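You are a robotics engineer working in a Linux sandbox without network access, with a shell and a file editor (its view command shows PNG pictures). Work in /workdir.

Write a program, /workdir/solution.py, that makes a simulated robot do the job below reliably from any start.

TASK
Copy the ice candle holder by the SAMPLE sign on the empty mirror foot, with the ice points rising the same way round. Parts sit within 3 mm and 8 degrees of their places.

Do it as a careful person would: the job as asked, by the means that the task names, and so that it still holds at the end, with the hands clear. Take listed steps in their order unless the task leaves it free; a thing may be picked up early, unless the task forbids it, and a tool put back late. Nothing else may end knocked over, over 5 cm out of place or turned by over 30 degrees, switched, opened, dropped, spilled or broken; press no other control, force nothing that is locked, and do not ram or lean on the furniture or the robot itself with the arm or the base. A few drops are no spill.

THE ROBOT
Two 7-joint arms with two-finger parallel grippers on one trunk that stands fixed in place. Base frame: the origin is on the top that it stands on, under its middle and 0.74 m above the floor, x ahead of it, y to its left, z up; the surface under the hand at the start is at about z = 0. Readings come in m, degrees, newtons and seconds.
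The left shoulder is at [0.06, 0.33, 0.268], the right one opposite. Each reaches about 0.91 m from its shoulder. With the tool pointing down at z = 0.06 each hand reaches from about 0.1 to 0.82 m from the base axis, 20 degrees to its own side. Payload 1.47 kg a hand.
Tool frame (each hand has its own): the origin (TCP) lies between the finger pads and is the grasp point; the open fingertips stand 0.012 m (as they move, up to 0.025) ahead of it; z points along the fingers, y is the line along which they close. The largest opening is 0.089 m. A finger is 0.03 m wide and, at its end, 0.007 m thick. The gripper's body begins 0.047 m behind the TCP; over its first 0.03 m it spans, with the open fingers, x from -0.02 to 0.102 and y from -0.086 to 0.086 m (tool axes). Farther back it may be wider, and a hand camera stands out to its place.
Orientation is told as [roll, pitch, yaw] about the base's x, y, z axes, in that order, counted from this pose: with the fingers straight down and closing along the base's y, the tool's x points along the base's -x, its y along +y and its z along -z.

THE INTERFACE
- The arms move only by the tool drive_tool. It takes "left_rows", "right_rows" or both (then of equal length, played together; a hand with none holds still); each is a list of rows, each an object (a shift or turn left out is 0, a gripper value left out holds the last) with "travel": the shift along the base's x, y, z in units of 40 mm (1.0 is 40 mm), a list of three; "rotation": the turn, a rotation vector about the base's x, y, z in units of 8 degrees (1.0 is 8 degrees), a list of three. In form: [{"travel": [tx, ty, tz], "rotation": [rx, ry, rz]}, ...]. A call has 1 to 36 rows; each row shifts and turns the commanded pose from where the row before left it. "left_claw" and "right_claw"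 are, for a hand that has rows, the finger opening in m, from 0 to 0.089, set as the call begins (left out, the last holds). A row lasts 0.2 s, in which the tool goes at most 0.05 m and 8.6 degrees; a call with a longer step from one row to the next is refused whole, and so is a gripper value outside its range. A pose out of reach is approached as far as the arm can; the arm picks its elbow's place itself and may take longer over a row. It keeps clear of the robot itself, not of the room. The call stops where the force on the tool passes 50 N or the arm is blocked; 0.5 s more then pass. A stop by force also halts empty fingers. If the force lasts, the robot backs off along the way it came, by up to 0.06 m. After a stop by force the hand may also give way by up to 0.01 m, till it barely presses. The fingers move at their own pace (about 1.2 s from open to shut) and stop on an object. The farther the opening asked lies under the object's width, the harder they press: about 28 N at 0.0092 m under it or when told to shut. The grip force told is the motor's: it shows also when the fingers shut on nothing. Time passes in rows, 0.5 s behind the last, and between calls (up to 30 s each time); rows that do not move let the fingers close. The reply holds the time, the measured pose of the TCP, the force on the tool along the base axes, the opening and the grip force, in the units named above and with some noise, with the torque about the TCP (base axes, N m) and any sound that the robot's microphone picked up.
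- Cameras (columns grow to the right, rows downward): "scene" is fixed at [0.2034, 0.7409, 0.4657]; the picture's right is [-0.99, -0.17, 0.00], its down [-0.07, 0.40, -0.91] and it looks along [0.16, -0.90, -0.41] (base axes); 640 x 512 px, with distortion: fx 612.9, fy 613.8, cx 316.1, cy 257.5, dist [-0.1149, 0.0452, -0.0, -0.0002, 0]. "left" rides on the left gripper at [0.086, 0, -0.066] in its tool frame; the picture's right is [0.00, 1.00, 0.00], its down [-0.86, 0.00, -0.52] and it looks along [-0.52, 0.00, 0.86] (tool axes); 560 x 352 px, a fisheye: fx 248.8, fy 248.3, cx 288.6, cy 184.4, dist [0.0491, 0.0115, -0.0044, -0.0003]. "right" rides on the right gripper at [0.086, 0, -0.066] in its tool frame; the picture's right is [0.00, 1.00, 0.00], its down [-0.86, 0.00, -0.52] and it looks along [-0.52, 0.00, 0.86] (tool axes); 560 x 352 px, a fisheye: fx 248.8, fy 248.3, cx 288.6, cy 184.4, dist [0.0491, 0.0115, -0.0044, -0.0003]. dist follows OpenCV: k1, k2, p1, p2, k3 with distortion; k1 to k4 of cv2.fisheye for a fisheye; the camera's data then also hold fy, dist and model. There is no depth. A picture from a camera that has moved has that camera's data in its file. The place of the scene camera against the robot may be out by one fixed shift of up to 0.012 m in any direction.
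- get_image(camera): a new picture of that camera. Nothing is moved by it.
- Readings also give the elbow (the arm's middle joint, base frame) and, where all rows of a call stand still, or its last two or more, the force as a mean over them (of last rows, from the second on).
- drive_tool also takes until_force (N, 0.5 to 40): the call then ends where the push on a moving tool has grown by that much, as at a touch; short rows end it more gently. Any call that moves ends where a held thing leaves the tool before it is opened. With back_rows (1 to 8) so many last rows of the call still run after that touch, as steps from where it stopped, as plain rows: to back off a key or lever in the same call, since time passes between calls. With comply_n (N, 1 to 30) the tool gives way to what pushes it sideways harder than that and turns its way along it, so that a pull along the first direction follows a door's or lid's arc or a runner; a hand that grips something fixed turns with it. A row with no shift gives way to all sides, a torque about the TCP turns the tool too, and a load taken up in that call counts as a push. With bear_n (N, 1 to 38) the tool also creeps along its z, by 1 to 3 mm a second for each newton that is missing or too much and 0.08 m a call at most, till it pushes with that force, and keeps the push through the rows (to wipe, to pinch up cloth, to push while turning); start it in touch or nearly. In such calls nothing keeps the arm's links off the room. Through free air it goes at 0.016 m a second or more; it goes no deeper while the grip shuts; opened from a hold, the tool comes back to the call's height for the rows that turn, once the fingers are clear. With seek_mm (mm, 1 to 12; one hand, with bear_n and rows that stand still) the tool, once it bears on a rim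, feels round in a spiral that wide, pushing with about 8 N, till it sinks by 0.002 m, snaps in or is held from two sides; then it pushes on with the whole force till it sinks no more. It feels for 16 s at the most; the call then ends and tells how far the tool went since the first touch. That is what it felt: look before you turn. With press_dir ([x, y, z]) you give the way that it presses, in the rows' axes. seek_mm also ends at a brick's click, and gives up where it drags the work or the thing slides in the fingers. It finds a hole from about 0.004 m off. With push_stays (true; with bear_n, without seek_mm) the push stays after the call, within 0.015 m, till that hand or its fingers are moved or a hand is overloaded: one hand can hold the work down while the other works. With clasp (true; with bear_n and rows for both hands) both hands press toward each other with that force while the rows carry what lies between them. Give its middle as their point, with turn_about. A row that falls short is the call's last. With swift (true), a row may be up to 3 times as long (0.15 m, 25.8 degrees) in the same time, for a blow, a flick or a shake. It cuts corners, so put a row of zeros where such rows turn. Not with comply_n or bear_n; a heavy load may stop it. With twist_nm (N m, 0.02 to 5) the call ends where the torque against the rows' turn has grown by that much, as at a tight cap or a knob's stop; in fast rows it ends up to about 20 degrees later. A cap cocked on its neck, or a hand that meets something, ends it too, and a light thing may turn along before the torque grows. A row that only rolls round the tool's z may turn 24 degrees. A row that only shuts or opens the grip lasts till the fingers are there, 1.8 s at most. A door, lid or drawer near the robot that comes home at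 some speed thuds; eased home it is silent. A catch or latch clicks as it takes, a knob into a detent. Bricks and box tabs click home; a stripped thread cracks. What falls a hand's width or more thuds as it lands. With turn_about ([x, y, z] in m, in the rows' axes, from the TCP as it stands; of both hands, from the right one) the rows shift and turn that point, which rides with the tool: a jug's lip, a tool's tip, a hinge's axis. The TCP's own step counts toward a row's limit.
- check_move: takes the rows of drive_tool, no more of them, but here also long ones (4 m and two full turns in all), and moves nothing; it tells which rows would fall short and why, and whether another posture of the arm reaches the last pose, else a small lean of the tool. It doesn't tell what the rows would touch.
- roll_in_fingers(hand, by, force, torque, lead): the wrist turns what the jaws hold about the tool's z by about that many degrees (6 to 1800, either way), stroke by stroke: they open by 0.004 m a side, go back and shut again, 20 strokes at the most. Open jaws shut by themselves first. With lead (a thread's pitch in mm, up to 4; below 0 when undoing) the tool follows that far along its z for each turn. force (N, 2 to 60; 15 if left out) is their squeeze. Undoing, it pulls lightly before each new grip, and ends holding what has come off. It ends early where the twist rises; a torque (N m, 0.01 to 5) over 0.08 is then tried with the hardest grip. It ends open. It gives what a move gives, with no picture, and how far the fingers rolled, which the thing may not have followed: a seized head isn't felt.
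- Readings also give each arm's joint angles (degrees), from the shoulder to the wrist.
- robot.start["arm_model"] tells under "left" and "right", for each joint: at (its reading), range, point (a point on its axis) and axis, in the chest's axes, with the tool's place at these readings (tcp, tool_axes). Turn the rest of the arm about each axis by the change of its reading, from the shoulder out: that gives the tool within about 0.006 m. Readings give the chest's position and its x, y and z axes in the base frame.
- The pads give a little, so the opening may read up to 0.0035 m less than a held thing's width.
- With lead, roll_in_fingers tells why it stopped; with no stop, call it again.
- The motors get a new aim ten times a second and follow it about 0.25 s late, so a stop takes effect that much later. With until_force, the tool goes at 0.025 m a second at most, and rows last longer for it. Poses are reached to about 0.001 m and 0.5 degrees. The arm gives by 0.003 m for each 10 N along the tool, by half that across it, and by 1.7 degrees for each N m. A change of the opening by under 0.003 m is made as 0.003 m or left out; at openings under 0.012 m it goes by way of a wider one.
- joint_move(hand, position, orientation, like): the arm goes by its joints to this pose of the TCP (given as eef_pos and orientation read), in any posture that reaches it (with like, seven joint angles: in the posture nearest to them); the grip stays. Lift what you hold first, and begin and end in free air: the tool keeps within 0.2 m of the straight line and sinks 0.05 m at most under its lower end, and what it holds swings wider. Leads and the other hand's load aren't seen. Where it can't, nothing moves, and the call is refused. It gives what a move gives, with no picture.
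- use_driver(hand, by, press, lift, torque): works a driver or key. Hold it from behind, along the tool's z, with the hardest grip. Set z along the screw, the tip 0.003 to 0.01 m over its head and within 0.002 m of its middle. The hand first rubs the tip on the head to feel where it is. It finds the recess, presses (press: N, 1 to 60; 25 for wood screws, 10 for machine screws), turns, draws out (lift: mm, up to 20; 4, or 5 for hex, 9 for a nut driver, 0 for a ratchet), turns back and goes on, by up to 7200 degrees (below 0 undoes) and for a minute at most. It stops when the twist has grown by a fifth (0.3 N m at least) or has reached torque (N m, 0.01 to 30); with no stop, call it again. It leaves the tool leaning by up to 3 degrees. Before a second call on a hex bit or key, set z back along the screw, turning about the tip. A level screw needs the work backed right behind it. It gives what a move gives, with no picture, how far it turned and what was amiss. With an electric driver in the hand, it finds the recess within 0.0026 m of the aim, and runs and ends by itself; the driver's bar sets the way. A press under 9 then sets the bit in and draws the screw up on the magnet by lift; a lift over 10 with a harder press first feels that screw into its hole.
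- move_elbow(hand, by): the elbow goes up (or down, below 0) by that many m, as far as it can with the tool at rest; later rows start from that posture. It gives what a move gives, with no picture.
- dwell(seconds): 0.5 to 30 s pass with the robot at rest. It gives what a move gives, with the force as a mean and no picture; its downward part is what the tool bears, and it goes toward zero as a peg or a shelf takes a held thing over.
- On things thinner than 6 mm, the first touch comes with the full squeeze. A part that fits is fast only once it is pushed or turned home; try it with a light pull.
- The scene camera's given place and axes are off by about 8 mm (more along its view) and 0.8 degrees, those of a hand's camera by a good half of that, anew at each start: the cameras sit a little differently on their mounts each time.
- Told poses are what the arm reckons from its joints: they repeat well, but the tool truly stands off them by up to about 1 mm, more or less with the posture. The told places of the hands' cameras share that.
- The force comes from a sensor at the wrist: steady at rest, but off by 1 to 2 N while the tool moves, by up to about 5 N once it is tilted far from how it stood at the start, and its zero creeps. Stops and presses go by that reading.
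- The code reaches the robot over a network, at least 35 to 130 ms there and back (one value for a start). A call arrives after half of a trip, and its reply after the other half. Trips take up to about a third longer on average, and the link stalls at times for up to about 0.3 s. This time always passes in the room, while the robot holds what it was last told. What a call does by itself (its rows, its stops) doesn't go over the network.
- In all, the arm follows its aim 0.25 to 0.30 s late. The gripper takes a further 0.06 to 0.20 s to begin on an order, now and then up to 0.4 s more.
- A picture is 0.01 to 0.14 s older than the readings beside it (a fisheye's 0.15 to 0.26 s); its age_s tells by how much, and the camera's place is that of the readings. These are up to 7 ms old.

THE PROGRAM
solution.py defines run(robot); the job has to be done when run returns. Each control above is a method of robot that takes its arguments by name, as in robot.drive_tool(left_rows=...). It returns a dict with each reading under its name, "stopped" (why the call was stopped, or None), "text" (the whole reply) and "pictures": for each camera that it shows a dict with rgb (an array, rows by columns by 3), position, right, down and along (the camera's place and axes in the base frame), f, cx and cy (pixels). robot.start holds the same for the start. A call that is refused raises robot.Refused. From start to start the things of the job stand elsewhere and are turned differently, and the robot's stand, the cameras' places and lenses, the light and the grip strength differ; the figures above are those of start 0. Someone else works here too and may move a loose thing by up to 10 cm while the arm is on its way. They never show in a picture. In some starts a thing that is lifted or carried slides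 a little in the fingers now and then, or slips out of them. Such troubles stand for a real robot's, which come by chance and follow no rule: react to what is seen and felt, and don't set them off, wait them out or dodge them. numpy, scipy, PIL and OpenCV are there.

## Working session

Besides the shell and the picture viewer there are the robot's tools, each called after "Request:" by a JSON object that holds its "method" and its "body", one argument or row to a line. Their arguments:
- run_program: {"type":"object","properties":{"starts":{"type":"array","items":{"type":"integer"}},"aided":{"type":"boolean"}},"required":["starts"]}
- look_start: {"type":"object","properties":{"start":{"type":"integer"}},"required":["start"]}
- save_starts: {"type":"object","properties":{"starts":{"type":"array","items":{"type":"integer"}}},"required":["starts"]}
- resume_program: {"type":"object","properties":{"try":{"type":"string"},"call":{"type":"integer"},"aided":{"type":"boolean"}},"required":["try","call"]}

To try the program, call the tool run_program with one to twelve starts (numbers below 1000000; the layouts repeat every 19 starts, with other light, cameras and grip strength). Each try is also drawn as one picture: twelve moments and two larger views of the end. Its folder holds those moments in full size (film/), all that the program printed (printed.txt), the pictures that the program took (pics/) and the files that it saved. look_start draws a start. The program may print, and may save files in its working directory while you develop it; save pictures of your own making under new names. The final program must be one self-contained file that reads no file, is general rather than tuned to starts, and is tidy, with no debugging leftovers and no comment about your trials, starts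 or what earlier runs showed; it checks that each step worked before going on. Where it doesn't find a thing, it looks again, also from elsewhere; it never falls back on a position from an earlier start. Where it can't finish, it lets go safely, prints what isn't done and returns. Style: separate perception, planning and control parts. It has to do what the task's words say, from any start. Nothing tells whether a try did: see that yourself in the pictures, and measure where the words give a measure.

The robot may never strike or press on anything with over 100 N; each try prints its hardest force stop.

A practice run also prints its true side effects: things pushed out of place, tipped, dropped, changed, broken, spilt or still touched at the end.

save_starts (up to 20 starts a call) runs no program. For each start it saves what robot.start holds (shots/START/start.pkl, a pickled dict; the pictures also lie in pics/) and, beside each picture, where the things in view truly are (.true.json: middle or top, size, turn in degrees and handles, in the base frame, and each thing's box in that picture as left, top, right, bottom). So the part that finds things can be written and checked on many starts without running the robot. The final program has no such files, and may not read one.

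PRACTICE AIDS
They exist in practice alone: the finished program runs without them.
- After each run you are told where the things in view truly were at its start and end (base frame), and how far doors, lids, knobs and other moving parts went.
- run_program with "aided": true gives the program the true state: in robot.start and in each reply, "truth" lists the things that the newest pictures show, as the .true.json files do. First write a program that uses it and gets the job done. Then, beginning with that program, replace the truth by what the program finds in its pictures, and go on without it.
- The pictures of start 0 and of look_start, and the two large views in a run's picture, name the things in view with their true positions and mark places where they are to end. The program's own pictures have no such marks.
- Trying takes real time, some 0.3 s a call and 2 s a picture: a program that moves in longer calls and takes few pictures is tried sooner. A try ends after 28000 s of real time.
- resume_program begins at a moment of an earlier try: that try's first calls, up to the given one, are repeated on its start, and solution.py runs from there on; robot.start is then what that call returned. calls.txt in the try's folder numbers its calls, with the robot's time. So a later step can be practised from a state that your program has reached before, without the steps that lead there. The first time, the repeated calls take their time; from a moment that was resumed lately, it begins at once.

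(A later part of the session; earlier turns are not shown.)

```bash
cd /workdir && cat src/50_job.py
```

```text
# ======================================================================================
# The job
# ======================================================================================

MOST_ATTEMPTS = 8
MOST_SURVEYS = 12


class Job:
    def __init__(self, robot):
        readings = dict(robot.start)
        self.arms = {hand: Arm(robot, readings, hand) for hand in HANDS}
        self.reaches = {hand: arm.reach for hand, arm in self.arms.items()}
        self.scene = scene = Scene([np.zeros(3)] + [reach.column for reach in self.reaches.values()])
        # The two tallest points come last, as they would be in the way of the hand.
        self.order = (*scene.points[:4], scene.cup, scene.light, *scene.points[4:])
        self.hand, self.surveys = "left", 0
        self.attempts, self.used = Counter(), Counter()

    def take_turn(self, hand):
        self.arms[OTHER[hand]].park()
        self.hand = hand
        self.arms[hand].raise_elbow()
        return self.arms[hand]

    def survey(self):
        self.surveys += 1
        views = []
        for hand in (self.hand, OTHER[self.hand]):
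            arm, own = self.take_turn(hand), []
            arm.rise()
            for pose in survey_poses(SIDE[hand], self.surveys - 1):
                arm.move(pose, opening=WIDEST)
                own.append(arm.look())
                arm.raise_elbow()
            arm.camera.learn_tints(own)
            views += own
        self.scene.update(views)
        for part in self.scene.parts + [self.scene.foot]: note("found", part)

    def first_reachable(self, transfers, way):
        """The cheapest transfer whose way the arm can follow; those like one that was tried before cost more."""
        options, misses = [(transfer, transfer.likeness()) for transfer in transfers], Counter()
        for _ in range(min(len(options), 40)):
            costs = [transfer.cost + 0.15 * (transfer.hand != self.hand)
                     + sum(0.5 * misses[key] + self.used[key] for key in keys)
                     for transfer, keys in options]
            transfer, keys = options.pop(np.argmin(costs))
            if self.take_turn(transfer.hand).can_follow(way(transfer)):
                return transfer
            misses.update(keys)
        return None

    def transfer_for(self, part, barred=None):
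        room = Room(self.scene, part)
        grasps = find_grasps(part, room)
        for purposes in purposes_for(self.scene, part):
            transfers = [transfer for purpose in purposes if purpose != barred
                         for transfer in plan_transfers(room, part, grasps, purpose, self.reaches)]
            transfer = self.first_reachable(transfers, lambda each: each.way_there() + each.way_on())
            note("plan", part.name, transfer.purpose if transfer else purposes, len(transfers), transfer)
            if transfer:
                self.used.update(transfer.likeness())
                return transfer
        return None

    def choose(self, part):
        """A transfer that brings the part nearer to its seat, or else one that takes a neighbour away."""
        if transfer := self.transfer_for(part):
            return transfer
        for other in blockers(self.scene, part):
            if transfer := self.transfer_for(other, barred=SEAT):
                return transfer
        raise Trouble(f"neither hand can take the {part.name}")

    def put_aside(self, handling):
        """Free the hand: set its load down on a free spot, or where it came from, or straight below."""
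        arm, load, room = handling.arm, handling.load, Room(self.scene, handling.part)
        transfers = plan_transfers(room, load, [handling.grasp], STAND, {arm.hand: arm.reach})
        aside = self.first_reachable(transfers, Transfer.way_on)
        note("aside", aside)
        goals = [handling.transfer.origin, shifted(load.pose, -load.surface[:, 2].min() * Z)]
        for goal in [aside.goal, *goals] if aside else goals:
            with suppress(Trouble):
                handling.divert(goal)
                break
        handling.let_go()

    def advance(self, part):
        self.attempts[part] += 1
        if part.pose is None:
            raise Trouble(f"the {part.name} is not in sight")
        transfer = self.choose(part)
        handling = Handling(self.arms[transfer.hand], self.scene, transfer)
        try:
            handling.perform()
        except Trouble as trouble:
            note("TROUBLE", str(trouble))
            if handling.holding:
                self.put_aside(handling)
            raise

    def next_part(self):
        scene = self.scene
        return next((part for part in self.order if not part.seated and self.attempts[part] < MOST_ATTEMPTS
                     and (part is not scene.light or scene.cup.seated)), None)

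    def inspect(self):
        """Look at the holder from three sides and make sure that the parts are in their seats."""
        arm, scene, views = self.take_turn(self.hand), self.scene, []
        for pose in inspection_poses(scene.foot.centre, arm.reach):
            arm.move(pose, opening=WIDEST)
            views.append(arm.look())
        scene.follow_foot(views)
        astray = [part for part in scene.seated if not scene.shows_seated(part, views)]
        for part in astray:
            part.pose, part.seated = None, False
        if astray:
            raise Trouble(f"the {astray[0].name} does not show in its seat")

    def build(self):
        """Seat part after part; after any setback, look at the whole table anew."""
        while self.surveys < MOST_SURVEYS:
            try:
                self.survey()
                while part := self.next_part():
                    self.advance(part)
                self.inspect()
                break
            except Trouble as trouble:
                print(f"Setback: {trouble}.")

    def finish(self):
        for hand in (self.hand, OTHER[self.hand]):
            with suppress(Trouble):
                self.arms[hand].park()
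        missing = [part.name for part in self.scene.parts if not part.seated]
        print(f"Not done. Not in place: {', '.join(missing)}." if missing else "The candle holder is built.")


def run(robot):
    job = Job(robot)
    job.build()
    job.finish()
```

```bash
cd /workdir && sed -n 1,360p src/20_perception.py
```

```text
# ======================================================================================
# Perception
# ======================================================================================

def ramp(value, low, high):
    return np.clip((value - low) / (high - low), 0, 1).astype(np.float32)


def sample(image, pixels):
    """Read an image between its pixels; zero outside."""
    flat = np.asarray(pixels, np.float32).reshape(-1, 2)
    padded = np.pad(flat, ((0, 256 - len(flat) % 256), (0, 0))).reshape(-1, 256, 2)
    values = cv2.remap(image, padded, None, cv2.INTER_LINEAR).reshape(-1, *image.shape[2:])
    return values[:len(flat)].reshape(pixels.shape[:-1] + image.shape[2:])


class Camera:
    """What is learnt of a hand camera: the error of its mount and its colour cast."""

    def __init__(self):
        self.correction = np.zeros(6)
        self.board_tint, self.wood_tint = np.array([-0.32, -0.035]), np.array([0.43, 0.06])
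        self.mounts = []

    def steady_tool(self, told, tool):
        """The tool's pose from the camera's, which is told more finely."""
        self.mounts.append(inverse(told) @ tool)
        mounts = np.array(self.mounts)
        return told @ pose_of(np.median(mounts[:, :3, 3], axis=0),
                              Rotation.from_matrix(mounts[:, :3, :3]).mean().as_matrix())

    def learn_tints(self, views):
        tints = np.vstack([view.tint[view.valid > 0][::7] for view in views])
        for _ in range(3):
            self.board_tint, self.wood_tint = (
                np.median(tints[np.abs(tints - tint).max(1) < 0.2], axis=0)
                for tint in (self.board_tint, self.wood_tint))
        for view in views:
            view.classify()


class View:
    """One picture of a hand camera, with its geometry and its colour classes."""

    def __init__(self, picture, camera, tool, opening):
        axes = Rotation.from_matrix(np.column_stack([picture[k] for k in ("right", "down", "along")]))
        self.told = pose_of(picture["position"], axes.as_matrix())
        self.camera, self.tool, self.opening = camera, camera.steady_tool(self.told, tool), opening
        self.focus = np.array([picture["f"], picture.get("fy", picture["f"])])
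        self.middle = np.array([picture["cx"], picture["cy"]])
        self.bend = np.r_[np.asarray(picture["dist"], float)[3::-1], 1]
        self.rgb = cv2.GaussianBlur(np.asarray(picture["rgb"], np.float32), (0, 0), 0.6)
        red, green, blue = np.moveaxis(np.log(self.rgb + 4), -1, 0)
        self.tint = np.dstack([red - blue, green - (red + blue) / 2])
        self.classify()

    def pose(self, correction=None):
        correction = self.camera.correction if correction is None else correction
        return self.told @ pose_of(correction[:3], turn(correction[3:]))

    @property
    def eye(self):
        return to_world(self.told, self.camera.correction[:3])

    def project(self, points, correction=None):
        local = to_local(self.pose(correction), points)
        off_axis = np.hypot(local[..., 0], local[..., 1]) + 1e-12
        angle = np.minimum(np.arctan2(off_axis, local[..., 2]), 1.6)
        scale = angle * np.polyval(self.bend, angle * angle) / off_axis
        return local[..., :2] * scale[..., None] * self.focus + self.middle

    def classify(self):
        """Soft masks by colour. Glass, mirror and white lie between the board's and the wood's tint."""
        board, wood = self.camera.board_tint, self.camera.wood_tint
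        tint = self.tint - (board + wood) / 2
        warmth = tint[..., 0] / ((wood[0] - board[0]) / 2)
        green = cv2.GaussianBlur(tint[..., 1] - warmth * (wood[1] - board[1]) / 2, (0, 0), 0.7)
        teal, purple = ramp(green, 0.04, 0.16), ramp(-green, 0.06, 0.16)
        plain = 1 - np.maximum(teal, purple)
        grey = ramp(-np.abs(warmth), -0.85, -0.5)
        solid = cv2.morphologyEx(np.maximum(grey, 1 - plain), cv2.MORPH_OPEN, np.ones((5, 5)))
        self.masks = {"solid": solid, "clear": solid * plain, "teal": teal, "purple": purple,
                      "wood": ramp(warmth, 0.0, 0.5) * plain, "board": ramp(-warmth, 0.3, 0.7) * plain}
        self.valid = self._valid()

    def _valid(self):
        """The pixels inside the lens's circle that the hand does not hide."""
        light = cv2.GaussianBlur(self.rgb.max(2), (0, 0), 1.5)
        labels, _ = ndimage.label(light < 14)
        corners = labels[[0, 0, -1, -1], [0, -1, 0, -1]]
        valid = np.uint8(~np.isin(labels, corners[corners > 0]))
        for box in hand_boxes(self.opening)[:FINGER_BOXES + 1]:
            points = np.array(list(product(*np.linspace(*box, 3).T)))
            cv2.fillConvexPoly(valid, cv2.convexHull(np.int32(self.project(to_world(self.tool, points)))), 0)
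        return cv2.erode(valid, np.ones((7, 7)), borderValue=0).astype(np.float32)

    def sees(self, points):
        return sample(self.valid, self.project(points)) > 0.99

    def profiles(self, middle, half, offsets):
        """Colours across pieces of edges, averaged along each: places, normals, colours, in sight."""
        place = self.project(middle)
        along = self.project(middle + half) - place
        normal = unit(along[:, ::-1] * [1, -1])
        across = place[:, None] + offsets[:, None] * normal[:, None]
        pixels = across[:, :, None] + np.linspace(-0.7, 0.7, 5)[:, None] * along[:, None, None]
        in_sight = sample(self.valid, across).min(1) > 0.99
        return place, normal, sample(self.rgb, pixels).mean(2), in_sight


def vote(views, points, names):
    """For each mask, the share of the views in which the points fall on it; and how many see them."""
    sums = np.zeros((len(names) + 1,) + points.shape[:-1], np.float32)
    for view in views:
        pixels = view.project(points).astype(np.float32)
        for total, mask in zip(sums, [view.masks[name] for name in names] + [1]):
            total += sample(mask * view.valid, pixels)
    return dict(zip(names, sums / np.maximum(sums[-1], 1))), sums[-1]


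def best_peaks(response, offsets, reach):
    """In each row the offset and the height of the best peak; near ones are preferred."""
    left, middle, right = response[:, :-2], response[:, 1:-1], response[:, 2:]
    merit = middle * ((middle > left) & (middle >= right)) * np.exp(-(offsets[1:-1] / reach) ** 2)
    at = np.arange(len(merit)), merit.argmax(1)
    bend = np.minimum(left[at] - 2 * middle[at] + right[at], -1e-9)
    between = np.clip((left[at] - right[at]) / (2 * bend), -1, 1) * (offsets[1] - offsets[0])
    return offsets[1:-1][at[1]] + between, middle[at] * (merit[at] > 0)


# ---- the board, and the cameras' mounts from its edges --------------------------------

CELL = 0.004
GRID = np.stack(np.meshgrid(np.arange(0.02, 0.70, CELL), np.arange(-0.58, 0.56, CELL),
                            np.arange(0.002, 0.13, CELL), indexing="ij"), -1)


def layer(height):
    return round((height - GRID[0, 0, 0, 2]) / CELL)


def find_board(views):
    share, seen = vote(views, GRID[:, :, layer(BOARD_TOP)], ["board"])
    labels, count = ndimage.label(ndimage.binary_opening((share["board"] > 0.5) & (seen > 1.5)))
    if not count:
        raise Trouble("the blue board is not in sight")
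    cells = GRID[:, :, 0, :2][labels == np.bincount(labels[labels > 0]).argmax()]
    centre, size, angle = cv2.minAreaRect(np.float32(cells))
    return Block(upright([*centre, 0], angle * DEG), (*size, BOARD_TOP))


def calibrate(views, board):
    """Fit the cameras' mounts and the board so that its edges agree in all views."""
    cameras = list(dict.fromkeys(view.camera for view in views))
    shares = [np.linspace(0.03, 0.97, int(board.size[i % 2] / 0.013))[:, None] for i in range(4)]

    def board_from(values):
        return Block(upright([*values[:2], 0], values[2]), (*values[3:5], BOARD_TOP))

    def outline(values):
        corners = board_from(values).top_corners
        sides = list(zip(corners, np.roll(corners, -1, 0) - corners, shares))
        return (np.vstack([start + way * share for start, way, share in sides]),
                np.vstack([unit(way) * 0.005 + 0 * share for _, way, share in sides]))

    def correction(values, view):
        return values[5:].reshape(-1, 6)[cameras.index(view.camera)]

    def sight(view, values, reach):
        offsets = np.arange(-reach - 3, reach + 3.1, 0.5)
        place, normal, colours, good = view.profiles(*outline(values), offsets)
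        warmth = (colours[..., 0] - colours[..., 2]) / (colours.mean((1, 2))[:, None] + 10)
        shift, height = best_peaks(warmth[:, 4:-8] - warmth[:, 8:-4], offsets[6:-6], 2 * reach)
        found = place + shift[:, None] * normal
        good &= (height > 0.08) & (sample(view.masks["board"], found + 4 * normal) > 0.8)
        good &= sample(view.masks["wood"], found - 4 * normal) > 0.8
        return good, found[good], normal[good]

    def errors(values, sights):
        middle = outline(values)[0]
        misses = [((view.project(middle[good], correction(values, view)) - found) * normal).sum(1)
                  for view, (good, found, normal) in zip(views, sights)]
        return np.concatenate(misses + [values[5:] / 0.03])

    values = np.r_[board.pose[:2, 3], yaw_of(board.pose), board.size[:2],
                   np.ravel([camera.correction for camera in cameras])]
    for reach in (14, 7, 3, 2):
        sights = [sight(view, values, reach) for view in views]
        values = least_squares(errors, values, args=(sights,), loss="cauchy", f_scale=reach / 5, x_scale=1e-3).x
        for view in views:
            view.camera.correction = correction(values, view)
    misses = errors(values, sights)
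    if len(misses) < 20 * len(views) or np.median(np.abs(misses)) > 0.6:
        raise Trouble("the pictures of the board do not agree")
    for view in views:
        view.classify()
    return board_from(values)


# ---- fitting a model to the pictures ---------------------------------------------------

def hidden(points, eye, bodies):
    """Which points have one of the bodies (shape, pose) between them and the eye."""
    rays = points[:, None] + np.r_[0.003:0.03:0.0015, 0.03:0.16:0.004][:, None] * unit(eye - points)[:, None]
    covered = np.zeros(len(points), bool)
    for shape, pose, margin in bodies:
        covered |= (shape.depth(to_local(pose, rays)) > -margin).any(1)
    return covered


def sight_edges(view, shape, pose, reach, screens):
    """Look across a model's edges for their images: model points, places, normals, weights."""
    edges = shape.edges
    facing = np.einsum("nfk,nk->nf", edges.normals, unit(to_local(pose, view.eye) - edges.middle))
    outline = (facing.min(1) <= 0) & (facing.max(1) > 0)
    shown = outline | ((facing.min(1) > 0.2) & (edges.kind != SMOOTH))
    bodies = [(thing.shape, thing.pose, 0.0015) for thing in screens]
    if BEHIND_GLASS not in edges.kind:
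        bodies.append((shape, pose, -0.0005))
    shown[shown] = ~hidden(to_world(pose, edges.middle[shown]), view.eye, bodies)
    middle, half = to_world(pose, edges.middle[shown]), edges.half[shown] @ pose[:3, :3].T
    distance = np.linalg.norm(to_world(pose, shape.centre) - view.eye)
    wide = int(np.clip(round(2 * 0.0022 * view.focus[0] / distance), 4, 9))
    offsets = np.arange(-2 * reach - wide - 1, 2 * reach + wide + 2) / 2
    place, normal, colours, good = view.profiles(middle, half, offsets)
    colours = colours / (colours.mean((1, 2), keepdims=True) + 10)
    red, green, blue = np.moveaxis(colours, -1, 0)
    light = colours.mean(2)
    channels = np.dstack([light, 1.5 * (red - blue), 1.5 * (green - (red + blue) / 2)])

    def moved(values, by):
        return values[:, wide + by:values.shape[1] - wide + by]

    step = np.linalg.norm(moved(channels, 2) - moved(channels, -2), axis=2)
    broad = ndimage.gaussian_filter1d(light, wide / 4, axis=1)
    rise, fall = moved(broad, 0) - moved(broad, -wide), moved(broad, 0) - moved(broad, wide)
    ridge = np.sqrt(np.maximum(rise, 0) * np.maximum(fall, 0))
    is_ridge = edges.kind[shown] == RIDGE
    shift, height = best_peaks(np.where(is_ridge[:, None], ridge, step), offsets[wide:-wide], reach)
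    weight = ramp(height, 0.03, 0.15) * np.where(outline[shown] | is_ridge, 1, 0.5)
    return edges.middle[shown][good], (place + shift[:, None] * normal)[good], normal[good], weight[good]


@dataclass
class Fit:
    pose: np.ndarray
    agreement: float


def fit_edges(shape, pose, views, leeway, frame=None, screens=(), reaches=(4, 3, 2, 2)):
    """Move a model until its edges lie on those in the pictures.

    leeway tells how far the pose may be off along and about the axes of the frame.
    """
    frame = pose_of(pose[:3, 3]) if frame is None else frame
    stiffness = np.diag(1 / (np.asarray(leeway) + 1e-6) ** 2)
    change, probes = np.zeros(6), np.vstack([np.zeros(6), 1e-5 * np.eye(6)])
    for reach in reaches:
        poses = nudged(pose, change + probes, frame)
        rows, weights = [], []
        for view in views:
            points, found, normal, weight = sight_edges(view, shape, poses[0], reach, screens)
            placed = np.stack([to_world(each, points) for each in poses])
            rows.append(((view.project(placed) - found) * normal).sum(2).T)
            weights.append(weight)
        rows, weights = np.vstack(rows), np.concatenate(weights)
        miss, slope, step = rows[:, 0], (rows[:, 1:] - rows[:, :1]) / 1e-5, np.zeros(6)
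        for _ in range(8):
            trust = weights / (1 + ((miss + slope @ step) / (0.3 * reach)) ** 2)
            firmness = slope.T @ (trust[:, None] * slope) + stiffness
            step = -np.linalg.solve(firmness, slope.T @ (trust * miss) + stiffness @ change)
        change += step
    agreement = np.sum(weights * (np.abs(miss + slope @ step) < 0.8)) / max(len(weights), 20)
    return Fit(nudged(pose, change, frame), agreement)


def outline_scores(thing, poses, views):
    """For each pose, how well the outline parts the thing's colour from the rest (up to 1).

    The ends of a point tell its length and count double; its glassy base fades into the ground.
    """
    edges, total, count = thing.shape.edges, np.zeros(len(poses)), np.zeros(len(poses))
    outward = edges.normals.sum(1)
    lever = np.einsum("nfk,nk->nf", edges.normals, edges.middle)
    for view in views:
        eyes = np.einsum("pkj,pk->pj", poses[:, :3, :3], view.eye - poses[:, :3, 3])
        facing = np.einsum("nfk,pk->pnf", edges.normals, eyes, optimize=True) > lever
        which, edge = np.nonzero(facing[..., 0] != facing[..., 1])
        middle, half, out = (np.einsum("njk,nk->nj", poses[which, :3, :3], vectors[edge])
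                             for vectors in (edges.middle, edges.half, outward))
        middle += poses[which, :3, 3]
        ray = middle - view.eye
        across = np.cross(unit(ray), half)
        weight = np.linalg.norm(across, axis=1)
        gap = 2.0 * np.linalg.norm(ray, axis=1) / view.focus[0] * np.sign((across * out).sum(1))
        across = unit(across) * gap[:, None]
        pixels = view.project(np.stack([middle - across, middle + across]))
        weight *= sample(view.valid, pixels).min(0)
        if thing.is_point:
            weight *= np.where(poses[which, 2, 2] > 0.7, ramp(edges.middle[edge, 2], 0.006, 0.022), 1)
            weight *= np.where(np.abs(edges.normals[edge, :, 2]).max(1) > 0.1, 2, 1)
        inside, outside = sample(view.masks["solid" if thing.colour == "purple" else thing.colour], pixels)
        total += np.bincount(which, weight * (inside - outside), len(poses))
        count += np.bincount(which, weight, len(poses))
    return total / np.maximum(count, 0.03)


def climb(thing, pose, views, leeway, frame=None, rounds=7):
    """Search round a pose for the one whose outline fits best: that pose and its score."""
    frame = pose_of(to_world(pose, thing.shape.centre), pose[:3, :3]) if frame is None else frame
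    random = np.random.default_rng(0)
    mean, spread = np.zeros(6), np.asarray(leeway, float)
    best = mean
    for _ in range(rounds):
        changes = np.vstack([best, mean, mean + spread * random.normal(size=(46, 6))])
        scores = outline_scores(thing, nudged(pose, changes, frame), views)
        elite = changes[np.argsort(-scores)[:8]]
        best, mean, spread = elite[0], elite.mean(0), 0.35 * spread + 0.6 * elite.std(0)
    return nudged(pose, best, frame), scores.max()


def nearest_views(views, point, count):
    seeing = [view for view in views if view.sees(point[None])[0]]
    return sorted(seeing, key=lambda view: np.linalg.norm(view.eye - point))[:count]


def fit_foot(foot, pose, views, screens=(), any_yaw=False):
    """Fit a foot to its bright rims, trying all turns of it if asked to."""
    leeway = (0.004, 0.004, 0, 0, 0, 0.1)
    if any_yaw:
        starts = [pose @ upright((0, 0, 0), yaw) for yaw in np.arange(-25, 35, 10) * DEG]
        fits = [fit_edges(foot.shape, start, views, leeway, None, screens, (6, 4, 3)) for start in starts]
        pose = max(fits, key=lambda fit: fit.agreement).pose
    return fit_edges(foot.shape, pose, views, leeway, None, screens)


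# ---- finding things in the whole scene -------------------------------------------------

class Hull:
    """The room above the table, carved by several views: where do all of them show a colour?"""

    def __init__(self, views):
        self.views = views
        self.share, self.seen = vote(views, GRID, ["solid", "clear", "teal", "purple", "wood"])
        for share in self.share.values():
            share *= self.seen > 1.9

    def read(self, name, points):
        index = np.rint((points - GRID[0, 0, 0]) / CELL).astype(int)
        return self.share[name][tuple(np.moveaxis(np.clip(index, 0, np.array(GRID.shape[:3]) - 1), -1, 0))]


def match_block(evidence, size):
    """The place where a box of this size covers most of the evidence and leaves least round it."""
    reach = np.arange(-26, 27) * CELL
    cells = np.stack(np.meshgrid(reach, reach, indexing="ij"), -1)
    best = (-np.inf, None)
    for yaw in np.arange(0, 180, 2) * DEG:
        outside = (np.abs(cells @ turn(yaw * Z)[:2, :2]) - np.array(size[:2]) / 2).max(-1)
        inner = ramp(-outside, -CELL / 2, CELL / 2)
```

```bash
cd /workdir && sed -n 360,700p src/20_perception.py
```

```text
        inner = ramp(-outside, -CELL / 2, CELL / 2)
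        kernel = (2 * inner - ramp(-outside, -0.010, -0.006)) / inner.sum()
        score = cv2.resize(cv2.filter2D(evidence, -1, kernel), None, fx=4, fy=4, interpolation=cv2.INTER_CUBIC)
        if score.max() > best[0]:
            at = (np.array(np.unravel_index(score.argmax(), score.shape)) - 1.5) / 4
            best = (score.max(), Block(upright([*(GRID[0, 0, 0, :2] + at * CELL), BOARD_TOP], yaw), size))
    return best[1] if best[0] > 0.35 else None


def find_discs(hull, free):
    """The middles of the two mirror feet; the one that carries more comes last."""
    reach = np.arange(-22, 23) * CELL
    radius = np.hypot(*np.meshgrid(reach, reach))
    inner, outer = radius < FOOT_RADIUS, (radius > FOOT_RADIUS + CELL) & (radius < FOOT_RADIUS + 4 * CELL)
    score = cv2.filter2D(hull.share["solid"][:, :, layer(BOARD_TOP + MIRROR_TOP)] * free, -1,
                         inner / inner.sum() - outer / outer.sum())
    discs = []
    for _ in range(2):
        if score.max() < 0.5:
            raise Trouble("the two mirror feet are not both in sight")
        centre = np.r_[GRID[:, :, 0, :2][np.unravel_index(score.argmax(), score.shape)], BOARD_TOP]
        distance = flat_distance(GRID[:, :, 0], centre)
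        discs.append((np.sum(hull.share["teal"][distance < FOOT_RADIUS] > 0.6), centre))
        score[distance < 1.8 * FOOT_RADIUS] = 0
    return [centre for _, centre in sorted(discs, key=lambda disc: disc[0])]


def read_sample(hull, centre, points):
    """How the sample is built: the bearing of its shortest point and the way round (+1 or -1)."""
    bearings = np.arange(0, 360, 2) * DEG
    views, best = nearest_views(hull.views, centre + 0.06 * Z, 8), {}
    for way in (1, -1):
        scores = sum(outline_scores(point, np.array([upright(centre, bearing) @ socket_pose(way * rank)
                                                     for bearing in bearings]), views)
                     for rank, point in enumerate(points))
        best[way] = (scores.max(), bearings[scores.argmax()])
    way = max(best, key=best.get)
    if best[way][0] < 1.08 * best[-way][0]:
        raise Trouble("the order of the sample's points is not clear")
    return best[way][1], way


def resting_poses(thing):
    """The ways in which a thing can rest on level ground, with its middle over the origin."""
    shape = thing.shape
    lean = np.pi / 2 - np.arctan2(shape.radius - shape.radii[0], shape.heights[shape.radii.argmax()] + 1e-9)
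    turns = [np.eye(3)] + [turn(yaw * Z) @ turn(lean * Y) for yaw in np.arange(0, 360, 15) * DEG]
    if not thing.is_point:
        turns.append(turn(np.pi * Y))
    poses = []
    for rotation in turns:
        middle = rotation @ shape.centre
        poses.append(pose_of([-middle[0], -middle[1], -(shape.surface @ rotation[2]).min()], rotation))
    return poses


def guess_poses(hull, thing, places, count=7):
    """The resting poses over the given places at which a thing fills the carved room best."""
    shape, random = thing.shape, np.random.default_rng(0)
    reach = shape.radius + 0.012
    cloud = random.uniform([-reach, -reach, -0.012], [reach, reach, shape.length + 0.012], (4000, 3))
    depth = shape.depth(cloud, filled=True)
    inner, shell = cloud[depth > 0.001][:80], cloud[(depth < -0.004) & (depth > -0.011)][:120]
    guesses = []
    for pose in resting_poses(thing):
        around = to_world(pose, shell)
        inside, around = places[:, None] + to_world(pose, inner), places[:, None] + around[around[:, 2] > 0.002]
        if thing.colour == "purple":
            score = hull.read("solid", inside).mean(1) - hull.read("solid", around).mean(1)
            score *= ramp(hull.read("purple", inside).mean(1), 0.03, 0.15)
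        else:
            score = (hull.read(thing.colour, inside) ** 2).mean(1) - (hull.read(thing.colour, around) ** 2).mean(1)
        guesses += [(score[i], shifted(pose, places[i])) for i in np.argsort(-score)[:40] if score[i] > 0.15]
    chosen = []
    for _, pose in sorted(guesses, key=lambda guess: -guess[0]):
        if all(np.linalg.norm(to_world(pose, shape.centre) - to_world(other, shape.centre)) > 0.02
               or pose[:3, 2] @ other[:3, 2] < 0.3 for other in chosen):
            chosen.append(pose)
            if len(chosen) == count:
                break
    return chosen


STANDING = np.array([0.003, 0.003, 0, 0, 0, 0.3])
ANY_WAY = np.array([0.002, 0.002, 0.003, 0.08, 0.08, 0.1])
LEAST_MERIT = 0.65
SURE_MERIT = 3.0


def stands(pose):
    return tilt_of(pose) < 4 * DEG


def fit_resting(thing, pose, views, screens=()):
    """Fit a resting part by its edges; one that stands keeps its height and stays upright."""
    frame = pose_of(to_world(pose, thing.shape.centre), pose[:3, :3])
    leeway = (0.002, 0.002, 0.0002, 0, 0, 0.2) if stands(pose) else (0.002, 0.002, 0.002, 0.05, 0.05, 0.1)
    return fit_edges(thing.shape, pose, views, leeway, frame, screens)


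def settle_guess(thing, guess, views):
    """The merit of a rough pose, and the thing in it once refined; upright unless a lean fits better."""
    views = nearest_views(views, to_world(guess, thing.shape.centre), 7)
    pose, score = climb(thing, guess, views, STANDING if stands(guess) else ANY_WAY)
    if stands(guess):
        leaning, leaning_score = climb(thing, pose, views, ANY_WAY * [1, 1, 1, 2, 2, 1])
        if leaning_score > score + 0.12 and tilt_of(leaning) > 8 * DEG:
            pose, score = leaning, leaning_score
    fit = fit_resting(thing, pose, views)
    note("option", replace(thing, pose=fit.pose), score, fit.agreement)
    return score + fit.agreement, replace(thing, pose=fit.pose)


def overlap(thing, other):
    """Whether the axis of one thing runs through the other."""
    if thing.pose is None or other.pose is None or flat_distance(thing.centre, other.centre) > 0.12:
        return False
    axis = to_world(thing.pose, np.linspace(0.003, thing.shape.length - 0.003, 20)[:, None] * Z)
    return other.shape.depth(to_local(other.pose, axis)).max() > 0


def shows_none(view, points, mask):
    """Whether a view has a good sight of the points and shows something else there."""
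    seen = view.sees(points)
    return seen.mean() > 0.8 and sample(mask, view.project(points[seen])).mean() < 0.25


class Scene:
    """All that is known of the things on the table."""

    def __init__(self, columns):
        self.columns = columns
        self.points = [Thing(f"{round(1000 * length)} mm {colour} ice point", point_shape(length), colour,
                             seat_depth=SOCKET_TOP - MIRROR_TOP)
                       for length, colour in zip(POINT_LENGTHS, POINT_COLOURS)]
        cup_seat = pose_of((TUBE_TOP - PEG_LENGTH) * Z)
        self.cup = Thing("candle cup", cup_shape(), "clear", seat=cup_seat, seat_depth=PEG_LENGTH)
        self.light = Thing("tea light", light_shape(), "purple", seat=shifted(cup_seat, BOWL_FLOOR * Z),
                           seat_depth=CUP_HEIGHT - BOWL_FLOOR)
        self.parts = [*self.points, self.cup, self.light]
        self.foot = Thing("mirror foot", foot_shape(), "clear")
        self.board = self.sample = self.sign = self.stand = None
        self.racks, self.sample_parts = [], []

    @property
    def seated(self):
        return [part for part in self.parts if part.seated]

    def off_robot(self, points):
        return np.all([flat_distance(points, column) > COLUMN_RADIUS + 0.008 for column in self.columns], axis=0)

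    def ground(self, points):
        """The height of the table or the board under the points."""
        return BOARD_TOP * self.board.covers(points)

    def update(self, views):
        """Find everything anew in views from all round the table."""
        self.board = calibrate(views, find_board(views))
        hull = Hull(views)
        self.find_feet(hull)
        self.find_blocks(hull)
        self.find_parts(hull)

    def find_feet(self, hull):
        """Find the sample and the foot to build on, and give each point its socket."""
        discs = find_discs(hull, self.off_robot(GRID[:, :, 0]))
        if self.sample is not None:
            discs.sort(key=lambda disc: -flat_distance(disc, self.sample[:3, 3]))
        centre, sample_centre = discs
        views = nearest_views(hull.views, centre, 8)
        fit = fit_foot(self.foot, upright(centre), views, any_yaw=True)
        note("survey foot", fit.agreement)
        if fit.agreement < 0.1:
            raise Trouble("the sockets of the foot are not to be made out")
        bearing, way = read_sample(hull, sample_centre, self.points)
        self.sample = upright(sample_centre, bearing)
        standing = [point for point in self.points if point.seated]
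        wanted = yaw_of(self.foot.pose) if standing else bearing
        poses = np.array([fit.pose @ upright((0, 0, 0), k * SIXTH) for k in range(6)])
        merit = np.array([0.2 * (abs(wrap(yaw_of(pose) - wanted)) <= SIXTH / 2) for pose in poses])
        merit += sum(outline_scores(point, poses @ point.seat, views) for point in standing)
        self.move_foot(poses[merit.argmax()])
        if not standing:
            for rank, point in enumerate(self.points):
                point.seat = socket_pose(way * rank)
        self.sample_parts = [Thing("sample", part.shape, part.colour, self.sample @ part.seat)
                             for part in self.parts] + [Thing("sample", self.foot.shape, "clear", self.sample)]

    def find_blocks(self, hull):
        """Find the two racks, the cup's stand and the sign."""
        cells = GRID[:, :, 0]
        to_sample = flat_distance(cells, self.sample[:3, 3])
        free = self.board.covers(cells, -0.008)
        free &= np.minimum(flat_distance(cells, self.foot.centre), to_sample) > FOOT_RADIUS + CELL
        blocks = []
        for size in (RACK_SIZE, RACK_SIZE, STAND_SIZE):
            wood = hull.share["wood"][:, :, layer(BOARD_TOP + size[2])]
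            blocks.append(match_block(ramp(wood, 0.5, 0.9) * free, size))
            if blocks[-1]:
                free &= ~blocks[-1].covers(cells, CELL)
        self.racks, self.stand = [rack for rack in blocks[:2] if rack], blocks[2]
        white = ramp(hull.share["clear"][:, :, layer(BOARD_TOP + 0.002)], 0.6, 0.95)
        self.sign = match_block(white * (free & (to_sample < 0.2)), SIGN_SIZE)

    def resting_places(self, hull, thing):
        """Spots on the ground, on a rack or on the foot over which something unexplained shows."""
        cells = GRID[:, :, 0]
        name, least = ("purple", 0.2) if thing.colour == "purple" else (thing.colour, 0.6)
        likely = (hull.share[name][:, :, :layer(0.06)] > least).sum(2) >= 2
        likely &= self.off_robot(cells) & (flat_distance(cells, self.sample[:3, 3]) > FOOT_RADIUS)
        if self.sign:
            likely &= ~self.sign.covers(cells, CELL)
        places = cells[likely]
        places[:, 2] = self.ground(places)
        places[flat_distance(places, self.foot.centre) < FOOT_RADIUS, 2] = BOARD_TOP + SOCKET_TOP
        for rack in self.racks:
            places[rack.covers(places), 2] = BOARD_TOP + RACK_SIZE[2]
            for pocket in to_world(rack.pose, np.outer(RACK_POCKETS, X)):
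                places[flat_distance(places, pocket) < 0.011, 2] = BOARD_TOP + RACK_FLOOR
        if self.stand:
            places[self.stand.covers(places), 2] = BOARD_TOP + STAND_SIZE[2]
            if thing is self.cup:
                places[flat_distance(places, self.stand.pose[:3, 3]) < 0.008, 2] -= PEG_LENGTH
        return places

    def sightings(self, hull, part):
        """Where a part may be: in its seat, somewhere else or out of sight; each with its merit."""
        in_seat = replace(part, pose=self.seat_pose(part), seated=True)
        shown = self.shows_seated(part, nearest_views(hull.views, in_seat.centre, 7))
        if shown and part.seated:
            return [(SURE_MERIT, in_seat), (0, replace(part, pose=None))]
        loose = replace(part, pose=None, seated=False)
        guesses = guess_poses(hull, loose, self.resting_places(hull, part))
        fallback = (LEAST_MERIT + 0.3, in_seat) if shown or part.seated else (LEAST_MERIT, loose)
        return [settle_guess(loose, guess, hull.views) for guess in guesses] + [fallback]

    def find_parts(self, hull):
        """Of all sets of sightings in which no two parts overlap, take the one of most merit."""
        sets = [(0.0, [])]
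        for part in self.parts:
            sightings = self.sightings(hull, part)
            sets = [(total + merit, chosen + [seen]) for total, chosen in sets for merit, seen in sightings
                    if not any(overlap(seen, other) for other in chosen + self.sample_parts)]
            sets = sorted(sets, key=lambda each: -each[0])[:60]
        for part, seen in zip(self.parts, sets[0][1]):
            part.pose, part.seated = seen.pose, seen.seated

    def watch(self, view):
        """Make sure that the things in sight are still where they were."""
        things = [(thing.name, thing.surface[::5], view.masks["solid"])
                  for thing in (*self.parts, self.foot, self.sample_parts[-1]) if thing.pose is not None]
        things += [("rack, stand or sign", block.surface[::5], 1 - view.masks["board"]) for block in self.blocks]
        for name, points, mask in things:
            if np.linalg.norm(points[0] - view.eye) < 0.4 and shows_none(view, points, mask):
                raise Trouble(f"the {name} is no longer where it was")

    def follow_foot(self, views, load=()):
        """Refine the foot's pose from close views."""
        fit = fit_foot(self.foot, self.foot.pose, views, [*self.others(), *load])
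        note("foot", (fit.pose - self.foot.pose)[:3, 3] * 1000, yaw_of(inverse(self.foot.pose) @ fit.pose) / DEG, fit.agreement)
        if fit.agreement < 0.2:
            raise Trouble("the mirror foot is no longer where it was")
        self.move_foot(fit.pose)

    def shows_seated(self, part, views):
        """Whether views from several sides show a part in its seat."""
        seat = self.seat_pose(part)
        screens = [other for other in self.seated if other is not part]
        fit = fit_edges(part.shape, seat, views, (0.001, 0.001, 0.002, 0.02, 0.02, 0.03), None, screens)
        off = to_world(fit.pose, part.shape.centre) - to_world(seat, part.shape.centre)
        merit = fit.agreement + outline_scores(part, fit.pose[None], views)[0]
        note("seated?", part, merit, off * 1000, tilt_of(fit.pose) / DEG)
        return merit > 0.38 and np.all(np.abs(off) < (0.003, 0.003, 0.005)) and tilt_of(fit.pose) < 8 * DEG

    def seat_pose(self, part):
        return self.foot.pose @ part.seat

    def move_foot(self, pose):
        self.foot.pose = pose
        for part in self.seated:
            part.pose = self.seat_pose(part)

    @property
    def blocks(self):
        return [block for block in (*self.racks, self.stand, self.sign) if block]

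    def others(self, *without):
        return [part for part in self.parts + self.sample_parts if part not in without and part.pose is not None]

    def obstacles(self, *without):
        """Points on all surfaces above the ground, the named parts aside."""
        clouds = [thing.surface for thing in (*self.others(*without), self.foot, *self.blocks)]
        corners = self.board.top_corners
        return np.vstack(clouds + [np.linspace(a, b, 200) for a, b in zip(corners, np.roll(corners, 1, 0))])


def locate_closely(part, views, screens):
    """A resting part's pose from close views, turned about its axis as nearly as before as its shape allows."""
    pose, score = climb(part, part.pose, views, STANDING if stands(part.pose) else ANY_WAY / 2)
    starts = [pose @ upright((0, 0, 0), yaw) for yaw in (np.arange(4) * 15 * DEG if part.is_point else [0])]
    fit = max((fit_resting(part, start, views, screens) for start in starts), key=lambda fit: fit.agreement)
    note("close", score, fit.agreement, replace(part, pose=fit.pose), "up", fit.pose[2, :3])
    if score < 0.2 or fit.agreement < 0.25:
        raise Trouble(f"the {part.name} is no longer where it was")
    if stands(fit.pose):
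        fit = fit_resting(part, fit.pose, views[-1:], screens)
    spin = yaw_of(inverse(part.pose) @ fit.pose)
    return fit.pose @ upright((0, 0, 0), wrap(spin, SIXTH) * part.is_point - spin)


def fit_in_hand(shape, held, view, reaches=(2, 2)):
    """Refine a pose in the tool frame; its merit comes first and is told mostly by the edges that a slip would move."""
    frame = view.tool @ pad_frame(view.opening)
    pose = fit_edges(shape, view.tool @ held, [view], (0.0004, 0.001, 0.0004, 0.005, 0.01, 0.005), frame, (), reaches).pose
    points, found, normal, weight = sight_edges(view, shape, pose, 2, ())
    miss = ((view.project(to_world(pose, points)) - found) * normal).sum(1)
    share = 0.15 + normal[:, 1] ** 2
    return np.sum(share * ramp(weight, 0, 0.15) * np.exp(-miss ** 2)) / (share.sum() + 1), inverse(view.tool) @ pose


def locate_in_hand(part, held, view):
    """A part's pose in the tool frame; between the pads it can only slide down along them and pivot."""
    down = -view.tool[2, :3] * [1, 0, 1]
    changes = [[*(slide * down), 0, pivot, 0] for slide in np.arange(-0.002, 0.019, 0.002)
               for pivot in np.arange(-18, 19, 3) * DEG]
    rough = [fit_in_hand(part.shape, start, view, (3,)) for start in nudged(held, changes, pad_frame(view.opening))]
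    kept = fit_in_hand(part.shape, held, view)
    fits = [fit_in_hand(part.shape, start, view) for _, start in sorted(rough, key=lambda fit: -fit[0])[:8]]
    merit, now = max([kept, *fits], key=lambda fit: fit[0] + 0.12 * (fit is kept))
    note("in hand", (now - held)[:3, 3] * 1000, turn_vector(now[:3, :3] @ held[:3, :3].T) / DEG, kept[0], max(f[0] for f in fits), view.opening, replace(part, pose=view.tool @ now))
    return now
```

```bash
cd /workdir/dev && ls && cat mk.sh debug_tail.py x3.py p.sh lg.py ed.py && ls ../runs | tail -40
```

```text
base.py
built.py
cal.pkl
cal0.pkl
core0.py
data.py
debug_tail.py
ed.py
lg.py
lib.py
mk.sh
mont.py
p.sh
pk.sh
so.py
sv.py
t1.py
t10.py
t11.py
t12.py
t13.py
t14.py
t15.py
t16.py
t17.py
t18.py
t19.py
t2.py
t20.py
t21.py
t22.py
t23.py
t24.py
t25.py
t25b.py
t26.py
t27.py
t28.py
t3.py
t4.py
t5.py
t6.py
t7.py
t8.py
t9.py
x1.py
x2.py
x3.py
cd /workdir; cat src/[0-9]*.py > dev/built.py; cat src/[0-9]*.py dev/debug_tail.py $1 > solution.py; python3 -c "import solution"


# ---- development hooks ----
import pickle, time, traceback
_LOG = {"views": [], "truth": {}, "job": None, "t0": time.time()}
def _true(part):
    for t in _LOG["truth"].values():
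        if part.is_point and "ice point" in t["name"] and abs(t["size"][2] - part.shape.length) < .002: return t
        if not part.is_point and part.name in t["name"]: return t
def _fmt(v):
    if isinstance(v, Thing):
        t = _true(v)
        if v.pose is None: return v.name + " nowhere"
        return f"{v.name[:9]} at {_fmt(v.centre*1000)} tilt {tilt_of(v.pose)/DEG:.1f}" + (f" | err {_fmt((v.centre - t['centre'])*1000)} true tilt {t['tilt']}" + (f" yawerr {wrap(yaw_of(v.pose)/DEG - t['yaw'], 60):.0f}" if v.is_point and t['tilt'] < 10 else "") if t else "")
    if isinstance(v, Transfer):
        w = v.way_there() + v.way_on(); d = lambda p: f"{_fmt(p[:3,3]*1000)} yaw {split_turn(p)[0]/DEG:.0f} lean {_fmt(split_turn(p)[1][:2]/DEG)}"
        return f"{v.hand} {v.purpose} cost {v.cost:.2f} open {v.grasp.opening:.3f} len {held_length(v.part.shape, v.grasp.pose, v.grasp.width):.3f} pick {d(w[1])} place {d(w[-1])}"
    if isinstance(v, np.ndarray): return "[" + " ".join(("%.2f" if abs(x) < 1 else "%.1f") % x for x in v.ravel()) + "]"
    if isinstance(v, (float, np.floating)): return "%.4g" % v
    return str(v)
_print = print
_LOG["said"] = []
def print(*values, **k):
    _LOG["said"].append(" ".join(map(str, values))); note("PRINT", *values)
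def note(*values):
    if values[0] == "option" or values[0] == "seated?" and not values[1].seated and values[2] < 0.33: return
    _print("%5.0f v%d" % (_LOG["job"].arms["left"].readings["clock"], len(_LOG["views"]) - 1), *map(_fmt, values), flush=True, file=_LOG.setdefault("file", None) or _LOG.__setitem__("file", open("notes.txt", "w")) or _LOG["file"])
class _Spy:
    def __init__(self, robot): self._r = robot
    def __getattr__(self, name):
        f = getattr(self._r, name)
        if name not in ("get_image", "drive_tool", "dwell", "joint_move"): return f
        def call(**k):
            r = f(**k)
            for t in r.get("truth") or []: _LOG["truth"][t["name"], tuple(t.get("size", ()))] = t
            if name == "get_image": _LOG["pic"] = dict(r["pictures"][k["camera"]], cam=k["camera"])
            for line in r["text"].split("\n"):
                if "sound" in line or "heard" in line: note("SOUND", line)
            return r
        return call
_look = Arm.look
def _spy_look(self):
    v = _look(self); sc = _LOG["job"].scene
    rec = dict(pic=_LOG["pic"], tool=v.tool, opening=v.opening, truth=list(_LOG["truth"].values()), foot=sc.foot.pose,
               parts={p.name: (p.pose, p.seated) for p in sc.parts}, clock=self.readings["clock"], view=v, corr=self.camera.correction.copy(), nominal=_LOG.get("nominal"))
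    _LOG["views"].append(rec)
    for old in _LOG["views"][:-3]:
        if "view" in old: old["held"] = getattr(old.pop("view"), "held", None)
    return v
Arm.look = _spy_look
_take = Handling.take
def _spy_take(self):
    _take(self); _LOG["nominal"] = (self.part.name, inverse(self.grasp.pose))
Handling.take = _spy_take
_init = Job.__init__
def _spy_init(self, robot):
    _init(self, robot); _LOG["job"] = self
Job.__init__ = _spy_init
_run = run
def run(robot):
    try: _run(_Spy(robot))
    except Exception: print("CRASH", traceback.format_exc())
    job = _LOG["job"]
    for old in _LOG["views"]:
        if "view" in old: old["held"] = getattr(old.pop("view"), "held", None)
    sc = job.scene
    pickle.dump(dict(views=_LOG["views"], cams={h: vars(a.camera) for h, a in job.arms.items()}, sample=sc.sample, seats={p.name: p.seat for p in sc.parts},
                     blocks={k: b and (b.pose, b.size) for k, b in [("board", sc.board), ("stand", sc.stand), ("sign", sc.sign)] + list(enumerate(sc.racks))}), open("log.pkl", "wb"))
    _print("real %.0f s, %d pictures" % (time.time() - _LOG["t0"], len(_LOG["views"])), " | ".join(_LOG["said"])[-700:])


# forced drops
_DROPS = {"plan": None, "n": 0}
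_bring = Handling.bring
def _drop_bring(self, target, stride):
    job = _LOG["job"]
    if _DROPS["plan"] is None:
        rng = _DROPS["rng"] = np.random.default_rng(int(abs(job.scene.foot.pose[0, 3]) * 1e7))
        _DROPS["plan"] = [job.order[i].name for i in (rng.choice([1, 2, 3]), 4, 5, rng.choice([6, 7]))]
    rng = _DROPS["rng"]
    if stride == 0.03 and self.part.name in _DROPS["plan"] and self.transfer.purpose == SEAT:
        last = flat_distance(target[:3, 3], self.over_goal(0)[:3, 3]) < 0.002
        if last or rng.random() < 0.5:
            _DROPS["plan"].remove(self.part.name)
            path = self.arm.path([target], 0.02, 8 * DEG); k = int(rng.uniform(0.1, 1.1) * len(path))
            self.arm.move(path[min(k, len(path) - 1)], stride=0.03)
            note("FORCED DROP", self.load, flat_distance(self.load.centre, job.scene.foot.centre))
            w = self.arm.opening; self.arm.set_opening(w + 0.008); self.arm.set_opening(w - 0.011)
            self.check_hold()
    _bring(self, target, stride)
Handling.bring = _drop_bring
# usage: p.sh RUN [grep pattern] [width]
f=/workdir/runs/$1/notes.txt; [ -f $f ] || f=/workdir/runs/$1/printed.txt
grep -v '^$' $f | grep -E "${2:-.}" | sed 's/ ice point//; s/true tilt/tt/; s/^ *//' | cut -c1-${3:-200}
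from lib import *
np.set_printoptions(suppress=True,linewidth=200,precision=2)
class Log:
    def __init__(s,d):
        s.d=pickle.load(open(glob.glob(f'/workdir/runs/{d}/log.pkl')[0],'rb')); s.cams={}; s.R=s.d['views']; s.c={}
        for h in HANDS: s.cams[h]=Camera(); vars(s.cams[h]).update(s.d['cams'][h])
    def __getitem__(s,i):
        if i not in s.c:
            r=s.R[i]; import copy; cam=copy.copy(s.cams[r['pic']['cam']]); cam.correction=r.get('corr',cam.correction); cam.mounts=[]; s.c[i]=View(r['pic'],cam,r['tool'],r['opening'])
        return s.c[i]
    def scene(s,i):
        sc=Scene(COLS); r=s.R[i]; b={k:v and Block(*v) for k,v in s.d['blocks'].items()}
        sc.board,sc.stand,sc.sign=b['board'],b['stand'],b['sign']; sc.racks=[b[k] for k in (0,1) if k in b]
        sc.foot.pose=r['foot']; sc.sample=s.d['sample']
        for p in sc.parts: p.pose,p.seated=r['parts'][p.name]; p.seat=s.d['seats'][p.name]
        sc.sample_parts=[Thing("sample",p.shape,p.colour,sc.sample@p.seat) for p in sc.parts]+[Thing("sample",sc.foot.shape,"clear",sc.sample)]
        return sc
if __name__=='__main__':
    L=Log(sys.argv[1]); ims=[]
    for i in map(int,sys.argv[2:]):
        sc=L.scene(i); th=[(p.shape,p.pose) for p in sc.parts+[sc.foot] if p.pose is not None]
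        h=L.R[i].get('held')
        if h: th.append(([p for p in sc.parts if p.name==h[0]][0].shape,L[i].tool@h[1]))
        ims.append(draw(L[i],th,scale=2))
    mont(ims,'/workdir/v/a.png',2,0.75)
M='/workdir/src/10_models.py'; P='/workdir/src/20_perception.py'; L='/workdir/src/30_planning.py'; C='/workdir/src/40_control.py'; J='/workdir/src/50_job.py'; D='/workdir/dev/debug_tail.py'
def sub(f, a, b):
    s=open(f).read(); assert s.count(a)==1, (f,s.count(a),a); open(f,'w').write(s.replace(a,b))
def between(f, a, b, new):
    s=open(f).read(); assert s.count(a)==1,(f,s.count(a),a); i=s.index(a); j=s.index(b,i+1) if b else len(s); open(f,'w').write(s[:i]+new+s[j:])
008_start3
008_start4
008_start5
008_start6
008_start7
009_start10
009_start11
009_start12
009_start13
009_start14
009_start15
009_start16
009_start17
010_start10
010_start12
010_start15
010_start2
010_start5
010_start8
011_start10
012_start19
012_start20
012_start22
012_start23
012_start25
012_start26
012_start28
012_start30
012_start32
012_start33
012_start35
012_start37
013_start41
013_start42
013_start45
013_start48
013_start51
013_start54
013_start55
013_start56
```

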